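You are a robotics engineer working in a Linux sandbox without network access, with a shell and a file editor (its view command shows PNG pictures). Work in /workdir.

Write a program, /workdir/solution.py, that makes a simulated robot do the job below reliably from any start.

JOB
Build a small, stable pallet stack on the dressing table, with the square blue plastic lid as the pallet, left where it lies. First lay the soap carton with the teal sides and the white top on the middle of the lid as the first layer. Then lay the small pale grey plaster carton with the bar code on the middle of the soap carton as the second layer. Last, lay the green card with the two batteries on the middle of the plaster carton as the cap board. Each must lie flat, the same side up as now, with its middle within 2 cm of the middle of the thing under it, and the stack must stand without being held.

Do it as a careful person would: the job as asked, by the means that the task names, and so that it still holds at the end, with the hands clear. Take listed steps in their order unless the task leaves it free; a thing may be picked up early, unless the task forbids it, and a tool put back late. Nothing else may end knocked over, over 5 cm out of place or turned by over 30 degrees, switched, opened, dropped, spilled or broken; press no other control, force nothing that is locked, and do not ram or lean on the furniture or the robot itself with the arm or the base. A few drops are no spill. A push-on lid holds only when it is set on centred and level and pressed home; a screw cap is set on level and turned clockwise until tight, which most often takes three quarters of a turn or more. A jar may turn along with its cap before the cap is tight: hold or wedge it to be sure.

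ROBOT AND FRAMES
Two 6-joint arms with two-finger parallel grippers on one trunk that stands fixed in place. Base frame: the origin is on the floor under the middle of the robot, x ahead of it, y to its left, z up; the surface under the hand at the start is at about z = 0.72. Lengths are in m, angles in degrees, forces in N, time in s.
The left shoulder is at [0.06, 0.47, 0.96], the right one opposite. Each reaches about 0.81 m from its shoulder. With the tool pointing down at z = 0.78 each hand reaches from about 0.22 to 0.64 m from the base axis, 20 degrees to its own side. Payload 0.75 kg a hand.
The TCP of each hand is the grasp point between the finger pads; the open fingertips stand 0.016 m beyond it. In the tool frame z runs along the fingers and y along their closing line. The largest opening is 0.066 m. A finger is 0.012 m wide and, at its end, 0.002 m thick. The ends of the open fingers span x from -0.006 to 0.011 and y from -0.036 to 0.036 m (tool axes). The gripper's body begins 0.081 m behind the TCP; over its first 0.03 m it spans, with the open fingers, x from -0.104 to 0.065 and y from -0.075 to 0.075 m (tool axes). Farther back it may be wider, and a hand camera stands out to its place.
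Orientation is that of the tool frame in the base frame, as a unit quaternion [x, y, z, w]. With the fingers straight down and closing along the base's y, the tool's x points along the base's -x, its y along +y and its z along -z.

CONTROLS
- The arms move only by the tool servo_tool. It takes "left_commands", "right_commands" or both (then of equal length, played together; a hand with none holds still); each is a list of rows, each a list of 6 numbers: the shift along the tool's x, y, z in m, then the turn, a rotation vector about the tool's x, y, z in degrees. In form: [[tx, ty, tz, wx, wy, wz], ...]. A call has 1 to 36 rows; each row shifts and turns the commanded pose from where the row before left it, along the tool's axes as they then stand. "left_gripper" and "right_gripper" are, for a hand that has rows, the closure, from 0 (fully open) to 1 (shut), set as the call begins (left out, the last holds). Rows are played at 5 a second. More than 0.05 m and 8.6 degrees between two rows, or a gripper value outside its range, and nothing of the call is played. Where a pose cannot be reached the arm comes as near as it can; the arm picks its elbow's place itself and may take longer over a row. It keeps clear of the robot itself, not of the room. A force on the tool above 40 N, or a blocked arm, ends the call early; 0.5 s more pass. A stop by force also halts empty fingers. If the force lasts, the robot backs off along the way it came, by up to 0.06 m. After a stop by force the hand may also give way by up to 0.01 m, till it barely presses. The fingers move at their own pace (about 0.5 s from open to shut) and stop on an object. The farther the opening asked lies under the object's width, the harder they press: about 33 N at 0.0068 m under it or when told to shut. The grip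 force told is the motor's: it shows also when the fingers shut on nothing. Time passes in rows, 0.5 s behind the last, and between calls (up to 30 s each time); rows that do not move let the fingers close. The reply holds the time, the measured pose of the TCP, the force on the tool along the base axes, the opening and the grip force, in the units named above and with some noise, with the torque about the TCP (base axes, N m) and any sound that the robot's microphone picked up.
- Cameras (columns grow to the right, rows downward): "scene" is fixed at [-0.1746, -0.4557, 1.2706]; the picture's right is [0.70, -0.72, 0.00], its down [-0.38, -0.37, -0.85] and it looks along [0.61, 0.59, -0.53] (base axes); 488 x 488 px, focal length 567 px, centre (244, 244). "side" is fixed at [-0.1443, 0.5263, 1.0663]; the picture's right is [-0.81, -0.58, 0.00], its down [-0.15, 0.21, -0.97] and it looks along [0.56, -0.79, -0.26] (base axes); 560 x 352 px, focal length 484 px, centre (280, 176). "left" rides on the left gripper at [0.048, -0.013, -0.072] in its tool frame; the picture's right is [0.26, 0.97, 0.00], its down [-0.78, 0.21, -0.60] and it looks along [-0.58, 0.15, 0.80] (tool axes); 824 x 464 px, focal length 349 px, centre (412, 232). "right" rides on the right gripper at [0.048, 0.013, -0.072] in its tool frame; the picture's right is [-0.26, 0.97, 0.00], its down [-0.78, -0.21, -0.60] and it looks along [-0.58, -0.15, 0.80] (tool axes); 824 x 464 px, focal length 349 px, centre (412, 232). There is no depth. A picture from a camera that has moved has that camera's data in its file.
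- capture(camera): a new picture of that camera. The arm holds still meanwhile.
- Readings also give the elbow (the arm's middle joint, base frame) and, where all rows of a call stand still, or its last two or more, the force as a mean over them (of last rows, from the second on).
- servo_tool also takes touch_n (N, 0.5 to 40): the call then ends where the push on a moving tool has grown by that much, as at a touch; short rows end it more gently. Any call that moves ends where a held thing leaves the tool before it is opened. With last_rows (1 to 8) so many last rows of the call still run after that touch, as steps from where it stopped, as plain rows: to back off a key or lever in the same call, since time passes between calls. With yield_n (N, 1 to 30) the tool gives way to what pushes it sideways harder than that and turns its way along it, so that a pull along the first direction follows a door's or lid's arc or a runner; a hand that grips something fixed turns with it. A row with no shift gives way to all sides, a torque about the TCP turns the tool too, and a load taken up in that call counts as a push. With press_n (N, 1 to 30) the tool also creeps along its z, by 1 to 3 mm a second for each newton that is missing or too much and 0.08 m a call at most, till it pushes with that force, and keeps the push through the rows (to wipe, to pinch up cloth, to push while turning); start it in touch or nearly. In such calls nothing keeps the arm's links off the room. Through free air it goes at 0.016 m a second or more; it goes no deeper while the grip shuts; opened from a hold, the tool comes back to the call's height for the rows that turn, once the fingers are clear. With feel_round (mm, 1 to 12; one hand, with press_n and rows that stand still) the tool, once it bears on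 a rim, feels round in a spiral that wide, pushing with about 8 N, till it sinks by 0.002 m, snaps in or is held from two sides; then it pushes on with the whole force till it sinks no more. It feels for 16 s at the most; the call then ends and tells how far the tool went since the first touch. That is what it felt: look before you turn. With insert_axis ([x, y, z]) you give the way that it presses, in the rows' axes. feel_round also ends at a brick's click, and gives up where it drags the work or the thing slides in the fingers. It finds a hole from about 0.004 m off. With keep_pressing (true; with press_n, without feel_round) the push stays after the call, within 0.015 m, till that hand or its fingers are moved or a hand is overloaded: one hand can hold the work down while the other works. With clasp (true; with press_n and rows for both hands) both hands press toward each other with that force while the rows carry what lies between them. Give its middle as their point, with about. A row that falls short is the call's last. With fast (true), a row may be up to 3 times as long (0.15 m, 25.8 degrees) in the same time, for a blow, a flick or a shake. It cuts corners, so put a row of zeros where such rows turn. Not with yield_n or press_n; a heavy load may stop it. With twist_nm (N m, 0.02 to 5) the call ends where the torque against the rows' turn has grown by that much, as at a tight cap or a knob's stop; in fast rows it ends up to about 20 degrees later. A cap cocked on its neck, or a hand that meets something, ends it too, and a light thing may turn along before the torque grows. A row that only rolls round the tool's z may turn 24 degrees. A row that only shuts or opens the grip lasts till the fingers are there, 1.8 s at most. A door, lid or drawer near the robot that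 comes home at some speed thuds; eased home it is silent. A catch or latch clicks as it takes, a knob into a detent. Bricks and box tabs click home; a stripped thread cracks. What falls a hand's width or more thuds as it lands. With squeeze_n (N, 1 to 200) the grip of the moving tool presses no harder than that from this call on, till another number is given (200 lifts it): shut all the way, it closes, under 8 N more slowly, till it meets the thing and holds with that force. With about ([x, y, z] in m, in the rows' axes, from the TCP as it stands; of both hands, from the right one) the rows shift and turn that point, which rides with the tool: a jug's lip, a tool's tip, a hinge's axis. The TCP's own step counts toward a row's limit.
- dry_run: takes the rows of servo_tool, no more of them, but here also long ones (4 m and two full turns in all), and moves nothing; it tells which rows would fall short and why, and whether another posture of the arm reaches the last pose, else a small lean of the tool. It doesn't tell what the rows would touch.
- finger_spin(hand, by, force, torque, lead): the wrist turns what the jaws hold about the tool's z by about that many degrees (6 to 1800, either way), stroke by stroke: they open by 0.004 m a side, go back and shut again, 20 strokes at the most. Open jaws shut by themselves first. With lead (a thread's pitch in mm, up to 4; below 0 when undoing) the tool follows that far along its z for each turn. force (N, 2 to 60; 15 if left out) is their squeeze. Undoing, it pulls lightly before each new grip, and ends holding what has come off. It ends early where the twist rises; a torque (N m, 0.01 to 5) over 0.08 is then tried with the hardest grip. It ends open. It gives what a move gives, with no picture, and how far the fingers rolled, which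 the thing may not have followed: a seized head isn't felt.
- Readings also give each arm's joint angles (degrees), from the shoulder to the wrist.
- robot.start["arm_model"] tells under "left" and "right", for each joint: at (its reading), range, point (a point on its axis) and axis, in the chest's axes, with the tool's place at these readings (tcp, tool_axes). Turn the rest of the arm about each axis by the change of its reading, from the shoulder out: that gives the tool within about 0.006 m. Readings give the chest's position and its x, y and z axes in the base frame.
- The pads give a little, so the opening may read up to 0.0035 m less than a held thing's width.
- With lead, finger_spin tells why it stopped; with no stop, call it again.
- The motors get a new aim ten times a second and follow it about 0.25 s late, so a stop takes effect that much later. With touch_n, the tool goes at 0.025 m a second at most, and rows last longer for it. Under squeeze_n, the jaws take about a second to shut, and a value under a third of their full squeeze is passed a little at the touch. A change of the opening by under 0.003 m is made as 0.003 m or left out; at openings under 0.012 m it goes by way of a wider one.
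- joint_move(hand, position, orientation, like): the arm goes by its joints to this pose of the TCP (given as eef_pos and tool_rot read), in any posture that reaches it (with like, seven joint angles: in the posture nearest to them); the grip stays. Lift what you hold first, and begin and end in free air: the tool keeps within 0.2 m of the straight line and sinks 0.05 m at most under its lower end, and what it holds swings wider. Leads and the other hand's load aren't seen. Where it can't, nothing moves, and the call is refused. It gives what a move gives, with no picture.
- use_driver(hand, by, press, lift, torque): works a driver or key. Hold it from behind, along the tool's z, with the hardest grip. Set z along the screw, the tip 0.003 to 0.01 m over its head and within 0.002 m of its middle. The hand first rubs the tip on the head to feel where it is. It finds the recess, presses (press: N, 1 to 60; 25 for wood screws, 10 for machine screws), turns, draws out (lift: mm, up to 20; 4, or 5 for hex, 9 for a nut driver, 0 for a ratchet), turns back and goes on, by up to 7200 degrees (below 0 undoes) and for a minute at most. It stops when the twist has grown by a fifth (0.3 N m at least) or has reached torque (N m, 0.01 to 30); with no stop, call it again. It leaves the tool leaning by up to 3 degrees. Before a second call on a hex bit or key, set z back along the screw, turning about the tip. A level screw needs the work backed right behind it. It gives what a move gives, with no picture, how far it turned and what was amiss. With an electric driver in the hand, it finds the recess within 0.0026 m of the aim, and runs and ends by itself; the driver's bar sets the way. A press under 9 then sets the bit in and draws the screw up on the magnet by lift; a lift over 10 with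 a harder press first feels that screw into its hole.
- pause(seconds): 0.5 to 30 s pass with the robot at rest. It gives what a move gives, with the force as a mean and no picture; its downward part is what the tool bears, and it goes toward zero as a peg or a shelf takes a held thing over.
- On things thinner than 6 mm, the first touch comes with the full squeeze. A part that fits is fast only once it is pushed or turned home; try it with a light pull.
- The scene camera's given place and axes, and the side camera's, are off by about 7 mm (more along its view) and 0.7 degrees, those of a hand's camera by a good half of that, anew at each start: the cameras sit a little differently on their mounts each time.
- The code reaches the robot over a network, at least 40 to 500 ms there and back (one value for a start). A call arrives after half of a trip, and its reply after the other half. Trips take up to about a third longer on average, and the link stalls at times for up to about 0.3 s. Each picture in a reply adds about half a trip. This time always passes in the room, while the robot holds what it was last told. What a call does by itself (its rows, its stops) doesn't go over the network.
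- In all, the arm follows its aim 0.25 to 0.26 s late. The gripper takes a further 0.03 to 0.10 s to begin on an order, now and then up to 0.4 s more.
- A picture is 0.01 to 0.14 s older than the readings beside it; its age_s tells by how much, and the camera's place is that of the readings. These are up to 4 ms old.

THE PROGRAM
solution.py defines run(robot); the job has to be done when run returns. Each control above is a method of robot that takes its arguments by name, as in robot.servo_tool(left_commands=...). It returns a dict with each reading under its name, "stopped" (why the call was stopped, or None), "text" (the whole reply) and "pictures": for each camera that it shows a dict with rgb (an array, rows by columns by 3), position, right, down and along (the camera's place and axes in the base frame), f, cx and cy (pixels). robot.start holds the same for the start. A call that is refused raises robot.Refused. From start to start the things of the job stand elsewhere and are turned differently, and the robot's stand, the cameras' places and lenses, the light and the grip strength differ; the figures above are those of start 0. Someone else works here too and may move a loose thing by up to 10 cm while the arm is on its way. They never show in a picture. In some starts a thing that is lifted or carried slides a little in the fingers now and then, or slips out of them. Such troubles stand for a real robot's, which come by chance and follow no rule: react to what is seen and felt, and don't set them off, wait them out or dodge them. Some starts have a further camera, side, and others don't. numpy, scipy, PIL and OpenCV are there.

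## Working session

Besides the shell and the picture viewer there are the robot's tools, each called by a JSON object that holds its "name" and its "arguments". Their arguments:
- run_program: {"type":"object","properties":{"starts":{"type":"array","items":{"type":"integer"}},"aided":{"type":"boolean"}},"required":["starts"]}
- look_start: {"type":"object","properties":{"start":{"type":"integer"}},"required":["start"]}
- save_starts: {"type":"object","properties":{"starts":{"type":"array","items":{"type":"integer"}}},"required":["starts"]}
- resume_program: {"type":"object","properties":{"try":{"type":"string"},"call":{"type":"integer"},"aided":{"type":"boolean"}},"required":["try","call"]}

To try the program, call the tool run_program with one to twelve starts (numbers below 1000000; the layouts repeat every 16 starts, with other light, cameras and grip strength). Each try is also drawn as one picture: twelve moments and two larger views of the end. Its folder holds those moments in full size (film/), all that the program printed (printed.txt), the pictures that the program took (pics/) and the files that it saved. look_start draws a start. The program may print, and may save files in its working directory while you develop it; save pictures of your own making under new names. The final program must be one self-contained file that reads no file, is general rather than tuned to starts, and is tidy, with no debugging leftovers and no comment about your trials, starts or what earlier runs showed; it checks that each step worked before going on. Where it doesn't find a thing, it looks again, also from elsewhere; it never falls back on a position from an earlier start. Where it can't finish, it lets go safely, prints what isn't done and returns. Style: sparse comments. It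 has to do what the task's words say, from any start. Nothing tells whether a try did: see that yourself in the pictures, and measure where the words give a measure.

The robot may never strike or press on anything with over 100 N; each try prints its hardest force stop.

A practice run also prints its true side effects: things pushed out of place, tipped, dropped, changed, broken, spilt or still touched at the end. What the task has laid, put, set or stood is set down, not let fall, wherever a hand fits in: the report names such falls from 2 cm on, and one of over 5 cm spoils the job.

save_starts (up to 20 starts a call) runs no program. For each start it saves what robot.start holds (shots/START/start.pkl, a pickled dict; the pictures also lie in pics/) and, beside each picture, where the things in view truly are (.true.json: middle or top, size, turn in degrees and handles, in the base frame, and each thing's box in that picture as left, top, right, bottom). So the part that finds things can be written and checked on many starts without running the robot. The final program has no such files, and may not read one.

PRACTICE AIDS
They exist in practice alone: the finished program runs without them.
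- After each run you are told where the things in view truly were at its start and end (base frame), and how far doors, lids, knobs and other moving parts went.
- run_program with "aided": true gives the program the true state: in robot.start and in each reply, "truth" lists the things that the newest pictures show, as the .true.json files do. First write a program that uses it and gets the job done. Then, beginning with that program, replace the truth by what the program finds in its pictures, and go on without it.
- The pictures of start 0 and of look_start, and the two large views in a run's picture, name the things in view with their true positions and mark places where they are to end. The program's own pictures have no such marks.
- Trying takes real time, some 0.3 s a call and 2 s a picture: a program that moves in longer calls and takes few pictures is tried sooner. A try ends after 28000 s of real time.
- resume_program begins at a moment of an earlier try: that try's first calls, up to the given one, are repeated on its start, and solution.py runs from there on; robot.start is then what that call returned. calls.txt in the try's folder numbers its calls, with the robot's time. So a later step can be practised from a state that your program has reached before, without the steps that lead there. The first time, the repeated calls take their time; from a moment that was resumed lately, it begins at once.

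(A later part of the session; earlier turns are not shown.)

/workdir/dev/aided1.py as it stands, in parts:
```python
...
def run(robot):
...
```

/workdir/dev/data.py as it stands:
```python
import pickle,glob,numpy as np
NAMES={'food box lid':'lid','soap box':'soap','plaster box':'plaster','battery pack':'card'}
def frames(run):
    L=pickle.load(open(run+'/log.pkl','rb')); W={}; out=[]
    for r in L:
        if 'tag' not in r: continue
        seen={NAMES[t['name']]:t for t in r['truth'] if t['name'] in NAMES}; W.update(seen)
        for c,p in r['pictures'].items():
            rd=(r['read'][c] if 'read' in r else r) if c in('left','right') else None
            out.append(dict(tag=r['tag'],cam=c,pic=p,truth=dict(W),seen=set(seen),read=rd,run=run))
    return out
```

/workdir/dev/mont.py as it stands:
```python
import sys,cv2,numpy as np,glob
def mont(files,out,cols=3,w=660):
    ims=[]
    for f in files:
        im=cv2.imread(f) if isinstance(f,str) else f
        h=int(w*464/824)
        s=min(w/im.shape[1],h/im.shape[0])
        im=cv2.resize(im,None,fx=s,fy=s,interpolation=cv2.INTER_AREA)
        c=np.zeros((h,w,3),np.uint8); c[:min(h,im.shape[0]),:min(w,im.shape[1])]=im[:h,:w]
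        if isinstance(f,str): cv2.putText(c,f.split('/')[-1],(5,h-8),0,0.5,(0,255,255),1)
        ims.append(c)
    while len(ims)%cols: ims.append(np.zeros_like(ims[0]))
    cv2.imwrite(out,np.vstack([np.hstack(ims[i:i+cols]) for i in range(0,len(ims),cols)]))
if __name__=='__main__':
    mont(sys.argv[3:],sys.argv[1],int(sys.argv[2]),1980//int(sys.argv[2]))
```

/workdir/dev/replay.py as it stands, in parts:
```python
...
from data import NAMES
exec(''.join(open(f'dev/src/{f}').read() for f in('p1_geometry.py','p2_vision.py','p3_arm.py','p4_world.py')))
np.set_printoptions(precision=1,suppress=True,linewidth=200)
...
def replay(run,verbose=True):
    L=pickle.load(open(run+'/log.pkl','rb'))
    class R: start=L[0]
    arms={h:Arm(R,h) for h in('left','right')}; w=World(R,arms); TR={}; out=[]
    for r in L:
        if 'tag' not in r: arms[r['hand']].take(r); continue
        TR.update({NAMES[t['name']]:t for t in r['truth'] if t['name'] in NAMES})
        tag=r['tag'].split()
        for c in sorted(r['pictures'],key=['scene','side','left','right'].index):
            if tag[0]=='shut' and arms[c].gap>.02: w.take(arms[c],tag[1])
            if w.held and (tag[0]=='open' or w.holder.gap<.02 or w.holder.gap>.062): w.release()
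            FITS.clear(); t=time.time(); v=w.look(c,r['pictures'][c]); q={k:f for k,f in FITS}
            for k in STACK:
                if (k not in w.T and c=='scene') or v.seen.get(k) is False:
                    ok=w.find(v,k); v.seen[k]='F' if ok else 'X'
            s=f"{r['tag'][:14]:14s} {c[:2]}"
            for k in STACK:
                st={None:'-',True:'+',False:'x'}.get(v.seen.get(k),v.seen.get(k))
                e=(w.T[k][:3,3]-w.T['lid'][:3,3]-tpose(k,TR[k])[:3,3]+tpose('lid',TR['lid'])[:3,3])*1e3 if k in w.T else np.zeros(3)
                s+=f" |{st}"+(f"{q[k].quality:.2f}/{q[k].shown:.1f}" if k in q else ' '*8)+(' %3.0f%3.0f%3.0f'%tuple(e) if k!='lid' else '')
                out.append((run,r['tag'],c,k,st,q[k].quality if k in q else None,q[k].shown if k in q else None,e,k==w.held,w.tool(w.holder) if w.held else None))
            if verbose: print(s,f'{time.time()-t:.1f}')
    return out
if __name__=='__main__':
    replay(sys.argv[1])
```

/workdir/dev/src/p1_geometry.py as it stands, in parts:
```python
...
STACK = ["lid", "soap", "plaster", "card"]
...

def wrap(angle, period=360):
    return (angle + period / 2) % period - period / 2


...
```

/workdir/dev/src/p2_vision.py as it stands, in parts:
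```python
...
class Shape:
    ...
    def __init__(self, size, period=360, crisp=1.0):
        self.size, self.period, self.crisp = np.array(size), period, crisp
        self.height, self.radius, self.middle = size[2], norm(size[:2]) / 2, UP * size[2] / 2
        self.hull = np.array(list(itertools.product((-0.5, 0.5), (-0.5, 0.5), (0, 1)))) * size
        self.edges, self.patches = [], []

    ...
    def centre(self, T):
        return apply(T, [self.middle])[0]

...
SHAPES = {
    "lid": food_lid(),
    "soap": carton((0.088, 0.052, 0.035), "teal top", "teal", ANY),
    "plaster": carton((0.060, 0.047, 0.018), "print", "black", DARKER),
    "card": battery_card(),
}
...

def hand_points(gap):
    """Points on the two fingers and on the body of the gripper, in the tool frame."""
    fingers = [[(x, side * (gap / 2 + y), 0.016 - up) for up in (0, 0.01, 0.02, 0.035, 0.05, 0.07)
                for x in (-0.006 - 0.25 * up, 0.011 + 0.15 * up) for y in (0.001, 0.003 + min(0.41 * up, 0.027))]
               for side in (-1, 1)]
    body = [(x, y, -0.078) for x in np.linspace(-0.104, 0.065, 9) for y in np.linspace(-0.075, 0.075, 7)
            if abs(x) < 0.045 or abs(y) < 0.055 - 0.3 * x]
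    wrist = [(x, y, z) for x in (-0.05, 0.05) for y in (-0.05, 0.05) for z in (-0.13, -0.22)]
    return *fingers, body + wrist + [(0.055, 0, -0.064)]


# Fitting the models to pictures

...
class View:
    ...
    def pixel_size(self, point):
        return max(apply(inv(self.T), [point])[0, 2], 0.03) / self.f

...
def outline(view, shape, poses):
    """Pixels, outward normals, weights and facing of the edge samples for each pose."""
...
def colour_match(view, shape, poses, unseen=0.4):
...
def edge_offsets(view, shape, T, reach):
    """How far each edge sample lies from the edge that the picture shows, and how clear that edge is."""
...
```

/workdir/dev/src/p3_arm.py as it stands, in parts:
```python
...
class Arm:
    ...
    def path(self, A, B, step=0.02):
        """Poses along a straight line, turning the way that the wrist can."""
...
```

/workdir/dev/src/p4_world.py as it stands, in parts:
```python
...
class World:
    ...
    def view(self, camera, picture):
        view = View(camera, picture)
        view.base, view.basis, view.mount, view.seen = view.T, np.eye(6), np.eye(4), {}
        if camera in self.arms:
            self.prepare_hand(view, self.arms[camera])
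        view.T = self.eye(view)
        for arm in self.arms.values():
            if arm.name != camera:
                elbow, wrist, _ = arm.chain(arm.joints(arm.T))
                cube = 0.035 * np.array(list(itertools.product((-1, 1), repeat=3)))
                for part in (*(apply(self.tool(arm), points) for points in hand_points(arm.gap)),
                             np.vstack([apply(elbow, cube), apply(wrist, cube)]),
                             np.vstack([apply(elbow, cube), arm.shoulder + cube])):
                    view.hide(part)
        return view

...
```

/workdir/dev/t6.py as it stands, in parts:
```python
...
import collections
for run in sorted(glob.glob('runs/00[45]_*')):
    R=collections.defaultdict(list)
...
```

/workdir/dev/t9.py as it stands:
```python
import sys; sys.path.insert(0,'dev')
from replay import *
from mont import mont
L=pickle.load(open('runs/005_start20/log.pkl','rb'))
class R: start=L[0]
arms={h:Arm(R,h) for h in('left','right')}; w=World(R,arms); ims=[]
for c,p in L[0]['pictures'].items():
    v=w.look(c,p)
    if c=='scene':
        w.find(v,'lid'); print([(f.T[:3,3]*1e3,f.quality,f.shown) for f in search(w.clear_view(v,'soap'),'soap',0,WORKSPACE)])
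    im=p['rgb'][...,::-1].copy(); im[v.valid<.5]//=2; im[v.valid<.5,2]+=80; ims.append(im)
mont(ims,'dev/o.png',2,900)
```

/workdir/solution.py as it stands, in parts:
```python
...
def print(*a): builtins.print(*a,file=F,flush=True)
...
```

View /workdir/dev/o.png

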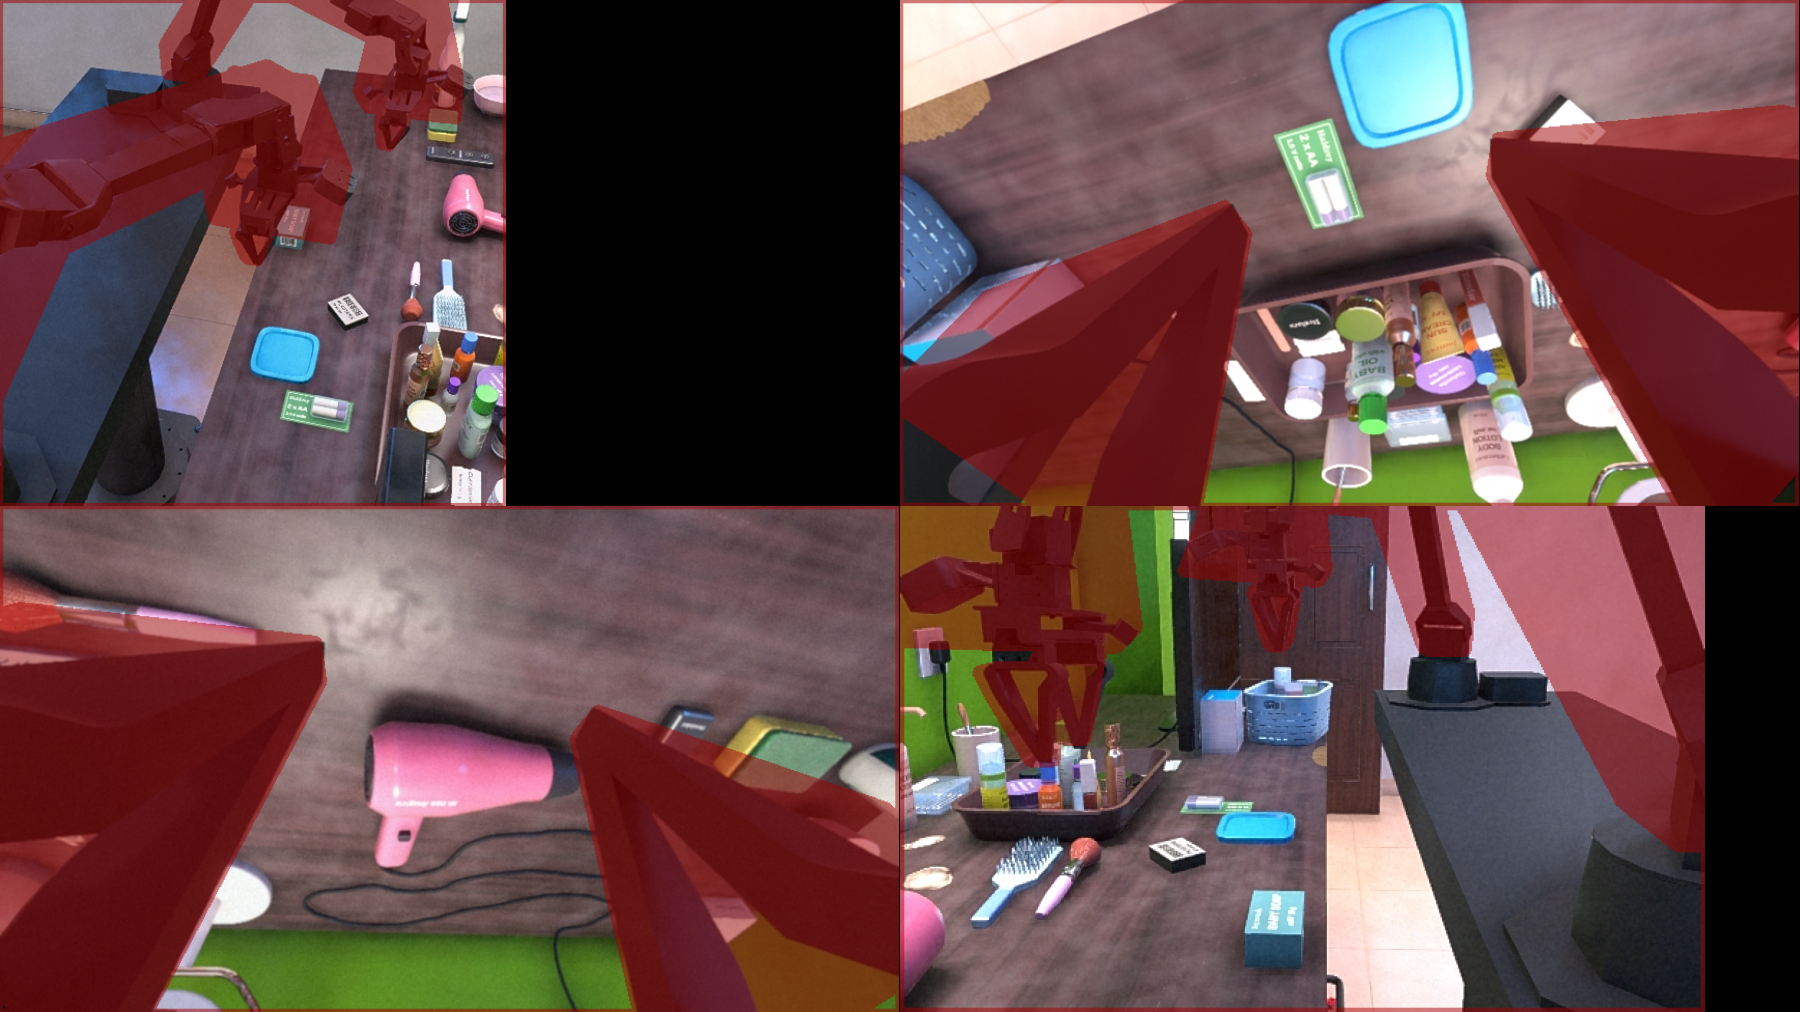

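```bash
cd /workdir/dev/src; python3 - <<'E'
s=open('p2_vision.py').read()
a=s.index('def hand_points'); b=s.index('# Fitting the models')
s=s[:a]+'''def block(*spans):
    return np.array(list(itertools.product(*(np.linspace(*span) for span in spans))))


def hand_parts(gap):
    """Points on the fingers, the rail, the camera, the housing and the wrist, in the tool frame."""
    fingers = [np.array([(x, side * (gap / 2 + y), 0.016 - up) for up in (0, 0.01, 0.02, 0.035, 0.05, 0.07)
                         for x in (-0.006 - 0.3 * up, 0.011 + 0.2 * up) for y in (0.001, 0.003 + min(0.41 * up, 0.022))])
               for side in (-1, 1)]
    return *fingers, *(block(x, y, (*z, 2)) for x, y, z in (
        ((-0.035, 0.035, 4), (-0.072, 0.072, 7), (-0.075, -0.11)), ((0.04, 0.065, 2), (-0.02, 0.02, 3), (-0.066, -0.1)),
        ((-0.115, -0.035, 4), (-0.042, 0.042, 4), (-0.09, -0.145)), ((-0.03, 0.03, 2), (-0.035, 0.035, 2), (-0.11, -0.22))))


'''+s[b:]
s=s.replace('''        self.hull = np.array(list(itertools.product((-0.5, 0.5), (-0.5, 0.5), (0, 1)))) * size''','''        self.hull = block((-0.5, 0.5, 2), (-0.5, 0.5, 2), (0, 1, 2)) * size''')
# move block to geometry
blk=s[s.index('def block'):s.index('def hand_parts')]; s=s.replace(blk,'')
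open('p2_vision.py','w').write(s)
g=open('p1_geometry.py').read(); g=g.replace('def wrap(',blk+'def wrap('); open('p1_geometry.py','w').write(g)
s=open('p4_world.py').read()
s=s.replace('hand_points','hand_parts').replace('cube = 0.035 * np.array(list(itertools.product((-1, 1), repeat=3)))','cube = block(*[(-0.028, 0.028, 2)] * 3)')
open('p4_world.py','w').write(s)
E
cd /workdir; python3 dev/t9.py; sed -i "s/if (k not in w.T and c=='scene') or/if (k not in w.T and c in('scene','side')) or/" dev/replay.py; python3 dev/replay.py runs/005_start20
```

```text
[(array([330.2, 267.5, 719.7]), np.float64(0.7318171339459388), np.float64(0.5652793028639215)), (array([330. , 268.9, 720. ]), np.float64(0.7063155619879135), np.float64(0.5581387945914532)), (array([332.8, 233.4, 720.6]), np.float64(0.4744054341139016), np.float64(0.8349702801170454)), (array([314.1, 251.5, 719.3]), np.float64(0.6830417824829806), np.float64(0.5843437635809241))]
start          sc |F         |X           0  0  0 |F           0 -1 -0 |F           0 -3 -0 1.8
start          si |+1.03/1.0 |F          -2  6 -0 |+1.02/1.0  -0  1 -1 |+0.70/0.6   1 -0 -1 0.7
start          le |-         |-          -2  6 -0 |-          -0  1 -1 |-           1 -0 -1 0.1
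start          ri |+1.04/0.9 |-          -1  5 -0 |+0.93/0.3  -1  1 -1 |+0.93/1.0   1  1 -1 0.3
plan soap      sc |+1.10/1.0 |+0.62/0.4  -1  3 -1 |+0.96/1.0  -0  1 -1 |+0.92/1.0   1  0 -1 0.2
look soap      le |+1.02/1.0 |+1.03/1.0  -2  4 -1 |+0.91/1.0  -0  2 -2 |+0.77/0.8   1  1 -2 0.2
near soap      le |+1.07/1.0 |+1.05/0.8  -2  2 -1 |+1.00/0.6  -1  1 -1 |+0.70/0.7   0  0 -1 0.2
at soap        le |+0.89/0.5 |+1.04/0.8  -2  1 -1 |+1.00/0.4  -0  1 -1 |-           0  0 -1 0.2
shut soap      le |+0.92/0.5 |+1.04/0.7  -1  2 -1 |+0.97/0.3  -0  0 -1 |-           0  0 -1 0.2
lifted soap    le |+1.03/1.0 |+0.92/0.7  -1  1 -1 |+1.02/0.3  -0  0 -1 |+0.91/0.4   1  0 -1 0.2
before soap    le |-         |+0.94/0.7  -2  3  0 |-          -0  0 -1 |-0.53/0.3   1  0 -1 0.2
before soap    sc |+0.99/0.4 |-          -2  2  0 |+1.00/1.0  -0 -0 -1 |+0.93/1.0   1 -1 -1 0.2
over soap      le |-         |+0.88/0.7  -1  1  2 |+1.00/0.7  -0 -0 -1 |-           1 -1 -1 0.2
watch soap     ri |-         |-          -2  2  1 |-          -0 -0 -1 |X0.55/0.9   1 -1 -1 0.3
low soap       le |-         |+0.89/0.7  -0 -2  1 |+1.01/0.4  -0 -0 -1 |-           1 -1 -1 0.1
down soap      le |-         |+0.81/0.7  -3  0  1 |+1.02/0.3  -1  2 -1 |-0.57/0.3  -0  1 -1 0.2
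open soap      le |-         |+0.86/0.8  -2  0 -0 |-          -1  2 -1 |+0.98/0.4  -1  1 -1 0.1
check soap     le |+0.93/0.5 |+0.96/1.0   0 -1 -1 |+1.03/0.8  -2  4 -1 |+0.89/0.8  -2  4 -1 0.2
plan soap      sc |-         |-0.55/0.3   0 -1 -1 |+0.98/0.9  -2  4 -1 |+0.92/1.0  -2  4 -1 0.1
plan plaster   sc |-         |-0.52/0.3   0 -1 -1 |+1.00/0.9  -3  4 -1 |+0.93/1.0  -2  4 -1 0.1
look plaster   le |-         |-           0 -1 -1 |+1.05/1.0  -2  3 -1 |-          -3  4 -1 0.1
near plaster   le |-         |-           0 -1 -1 |+0.99/1.0  -2  3 -1 |-          -3  4 -1 0.1
at plaster     le |-         |-           0 -1 -1 |+0.92/1.0  -2  3 -1 |-          -3  4 -1 0.1
shut plaster   le |-         |-           0 -1 -1 |+0.86/0.9  -1  4 -1 |-          -3  4 -1 0.1
lifted plaster le |-         |-           0 -1 -1 |+0.75/0.8  -1  4 -2 |-          -3  4 -1 0.1
before plaster le |-         |-           0 -1 -1 |+0.72/0.9  -1  4 -1 |-          -3  4 -1 0.1
before plaster sc |-         |+0.69/0.3  -0 -1 -1 |-          -1  4 -1 |+0.94/1.0  -2  3 -1 0.1
over plaster   le |-1.00/0.2 |-          -0 -1 -1 |+0.66/0.8  -2  3 -1 |-          -2  3 -1 0.2
watch plaster  ri |-         |-          -0 -1 -1 |-          -2  3 -1 |X0.53/0.9  -2  3 -1 0.4
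low plaster    le |-         |+0.68/0.3  -0 -1 -1 |+0.68/0.8  -5  6 -2 |+0.88/0.4  -2  4 -1 0.2
down plaster   le |-         |-0.49/0.4  -1 -0 -1 |+0.61/0.9  -5  6 -1 |+1.01/0.4  -3  4 -1 0.2
open plaster   le |-         |-0.25/0.4   4  3 -7 |X0.33/1.0   5 11 -7 |+0.63/0.6  -2  3 -1 1.0
check plaster  le |+1.02/0.5 |+0.88/0.6   0  0 -0 |+1.02/1.0   1  0 -2 |+0.95/0.8   1  1 -1 0.4
plan plaster   sc |-         |+0.64/0.2   0  0 -0 |-           1  0 -2 |+0.93/1.0   1  1 -1 0.1
plan card      sc |-         |+0.64/0.2   0  0 -0 |-           1  0 -2 |+0.93/1.0   1  1 -1 0.1
look card      ri |-         |-           0  0 -0 |-           1  0 -2 |+1.22/1.0   1  1 -1 0.1
near card      ri |-         |-           0  0 -0 |-           1  0 -2 |+1.17/0.6   1  1 -1 0.1
at card        ri |-         |-           0  0 -0 |-           1  0 -2 |+1.30/0.5   2  2 -1 0.1
shut card      ri |-         |-           0  0 -0 |-           1  0 -2 |+0.70/0.4   3  5 -2 0.1
lifted card    ri |-         |-           0  0 -0 |-           1  0 -2 |+1.18/0.4   1  1 -1 0.1
before card    ri |-         |-           0  0 -0 |+1.02/0.6   1  0 -2 |+0.95/0.4  -1 -2 -1 0.2
before card    sc |+0.95/0.3 |+0.79/0.3   0  0 -1 |-           1 -0 -2 |-          -1 -2 -1 0.1
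over card      ri |-         |-           0  0 -1 |-           1 -0 -2 |+1.03/0.4  -1 -1 -1 0.1
watch card     le |-         |-           0  0 -1 |-           1 -0 -2 |-          -1 -1 -1 0.0
low card       ri |-         |-           0  0 -1 |-           1 -0 -2 |+0.94/0.4  -1 -0  0 0.1
down card      ri |+1.00/0.2 |-          -0  0 -1 |-           0 -1 -2 |+1.08/0.4  -0 -1 -0 0.2
open card      ri |-         |+0.74/0.2  -1 -1 -0 |-0.46/0.3  -2 -3 -5 |+1.02/0.5  -2 -1 -2 0.2
check card     ri |+1.05/0.4 |-0.11/0.3  -2 -2 -0 |-          -1 -3 -1 |+1.26/0.9  -0  0  0 0.2
plan card      sc |+0.97/0.4 |+0.68/0.4  -1 -2  1 |-          -0 -2 -1 |+0.97/1.0  -1 -1 -1 0.2
end            sc |-0.87/0.2 |-          -2 -2  1 |-          -0 -2 -1 |+0.92/0.2  -1 -1 -1 0.1
```

```bash
cd /workdir; cat > dev/t10.py <<'E'
import sys; sys.path.insert(0,'dev')
from replay import *
from multiprocessing import Pool
def go(r):
    try: return replay(r,False)
    except Exception as e:
        import traceback; traceback.print_exc(); return []
if __name__=='__main__':
    cv2.setNumThreads(1)
    O=sum(Pool(2).map(go,sorted(glob.glob('runs/00[45]_*'))),[])
    for k in STACK:
        for grp,f in(('fixed',lambda o:o[2] in('scene','side') and not o[8]),('hand',lambda o:o[2] in('left','right') and not o[8]),('held',lambda o:o[8])):
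            q=[o[5] for o in O if o[3]==k and f(o) and o[5] is not None and (o[6]>.6 or o[8]) and o[4]!='F']
            if q: print(k,grp,len(q),' '.join('%.2f'%x for x in np.percentile(q,[2,10,25,50,90])))
    print('X:',' | '.join(f'{o[0][-2:]} {o[1]} {o[2][:2]} {o[3]} {o[4]} {o[5] or 0:.2f}' for o in O if o[4] in'XFx' and o[1]!='start'))
    for tag in('at','over','low','check'):
      for i,k in enumerate(STACK[1:]):
        E=[]
        for j,o in enumerate(O):
            if o[1]==tag+' '+k and o[3]==k: E.append(o[7]-O[j-1][7])
        print(tag,k,' '.join('%.0f/%.0f'%(np.hypot(*e[:2]),e[2]) for e in E))
E
OMP_NUM_THREADS=1 python3 dev/t10.py
```

```text
lid fixed 42 0.86 0.88 0.94 1.08 1.11
lid hand 31 0.77 0.92 0.97 1.02 1.08
soap fixed 63 0.73 0.80 0.85 0.91 0.99
soap hand 89 0.62 0.79 0.86 0.97 1.04
soap held 79 0.35 0.59 0.79 0.91 1.03
plaster fixed 82 0.74 0.88 0.91 0.95 1.00
plaster hand 119 0.43 0.82 0.91 0.99 1.03
plaster held 71 0.41 0.53 0.69 0.80 0.90
card fixed 105 0.55 0.77 0.88 0.93 1.00
card hand 87 0.59 0.75 0.87 1.04 1.32
card held 57 0.55 0.69 0.87 1.20 1.32
X: 16 plan soap sc card X 0.55 | 16 before plaster sc card X 0.50 | 19 near soap le soap F 0.13 | 20 watch soap ri card X 0.55 | 20 watch plaster ri card X 0.53 | 20 open plaster le plaster X 0.33 | 22 at plaster le soap X 0.59 | 22 check card ri card X 0.06 | 22 plan card sc card F 0.23 | 24 near soap ri soap F 0.27
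at soap 1/-0 1/0 1/0 1/0 8/-1 2/-1 2/-1 2/-0 1/-0 1/-0 1/-0 1/-0 3/-0 2/-1
at plaster 1/-0 2/0 1/-0 3/-1 0/-0 4/0 2/-1 3/1 1/0 1/-0 1/-1 1/-1
at card 2/0 1/1 2/0 1/0 2/1 1/-0 3/1 2/1 23/1 17/0 3/-1 3/-1 70/-43 78/-35 7/-3 3/-2
over soap 0/-0 2/0 1/-0 2/-0 1/-1 1/2 1/0 1/-1 3/-2 3/-0 2/-1 5/-1 4/-4
over plaster 3/-1 1/1 2/-1 2/0 1/-1 4/0 3/2 2/0 2/-0 0/-1 2/19 5/0
over card 1/-0 3/-5 1/1 2/1 2/1 3/-1 109/1 71/-44 1/1
low soap 1/1 1/1 3/-1 1/1 2/-1 2/1 1/-0 2/-1 4/-3 1/1 2/-1 7/-1 8/-1
low plaster 3/-0 1/1 2/0 4/3 1/-0 8/-1 1/-2 2/0 1/0 1/-0 1/-0 7/2
low card 2/-0 1/-4 1/3 2/1 1/2 2/-1 106/1 71/-44 1/0
check soap 0/-0 1/-1 1/0 1/-0 1/-1 1/-1 1/1 1/-0 2/-2 1/-0 1/-2 2/0 1/-1
check plaster 1/-1 0/-1 1/-1 1/-0 2/-1 1/-1 2/-1 22/-0 1/0 0/2 12/0 1/3
check card 2/-0 1/-0 5/0 1/0 3/2 1/1 110/1 75/-34 3/-0
```

```bash
cd /workdir; cat > dev/t11.py <<'E'
import sys; sys.path.insert(0,'dev')
import replay as rp
from replay import *
from mont import mont
from multiprocessing import Pool
def overlay(view,shape,f,text,crop=True):
    light,gr,bg=np.moveaxis(view.colours,2,0); g=light+(gr-bg)/3
    im=np.dstack([g+bg,g,g-gr]).clip(0,255).astype(np.uint8); im[view.valid<.5]=im[view.valid<.5]*.7+(0,0,30)
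    uv,_,_,facing=(a[0] for a in outline(view,shape,f.T[None])); _,shift,clear,w=edge_offsets(view,shape,f.T,3)
    lo,hi=np.clip(uv.min(0),0,None),np.minimum(uv.max(0),im.shape[1::-1]); c=(lo+hi)/2; half=max((hi-lo).max()*.6,40); k=200/half
    im=cv2.warpAffine(im,np.array([[k,0,200-k*c[0]],[0,k,200-k*c[1]]]),(400,400),flags=cv2.INTER_CUBIC)
    slack=.7+.0003/view.pixel_size(shape.centre(f.T))
    for u,fa,s,cl,ww in zip(((uv-c)*k+200),facing,shift,clear,w):
        if fa and abs(u).max()<3000: cv2.circle(im,(int(u[0]),int(u[1])),2,(128,128,128) if ww==0 else (0,255,0) if cl>.5 and abs(s)<slack else (0,255,255) if cl>0 and abs(s)<slack else (0,0,255),-1)
    cv2.putText(im,text+' q%.2f c%.2f'%(f.quality,np.mean(colour_match(view,shape,f.T[None],.05))),(3,392),0,.55,(255,255,255),2)
    return im
def grid(ims,cols=5):
    ims=list(ims)
    while len(ims)%cols: ims.append(ims[0]*0)
    cv2.imwrite('dev/o.png',np.vstack([np.hstack(ims[i:i+cols]) for i in range(0,len(ims),cols)]))
def go(run):
    ims=[]; old=rp.fit
    def fit(view,shape,*a):
        f=old(view,shape,*a); who=sys._getframe(1).f_code.co_name; fr=sys._getframe(1)
        while fr.f_code.co_name!='replay': fr=fr.f_back
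        k=next((k for k,s in SHAPES.items() if s is shape),None)
        if who==sys.argv[1] and k in sys.argv[2].split(',') and f.quality<float(sys.argv[3]) and f.shown>.3: ims.append(overlay(view,shape,f,run[-2:]+' '+fr.f_locals['r']['tag']))
        return f
    rp.fit=fit; replay(run,False); rp.fit=old
    return ims
if __name__=='__main__':
    cv2.setNumThreads(1)
    ims=sum(Pool(2).map(go,sorted(glob.glob('runs/00[45]_*'))),[]); print(len(ims))
    grid([ims[i] for i in np.unique(np.linspace(0,len(ims)-1,20).astype(int))])
E
OMP_NUM_THREADS=1 python3 dev/t11.py feel soap,plaster,card 0.66
```

```text
60
```

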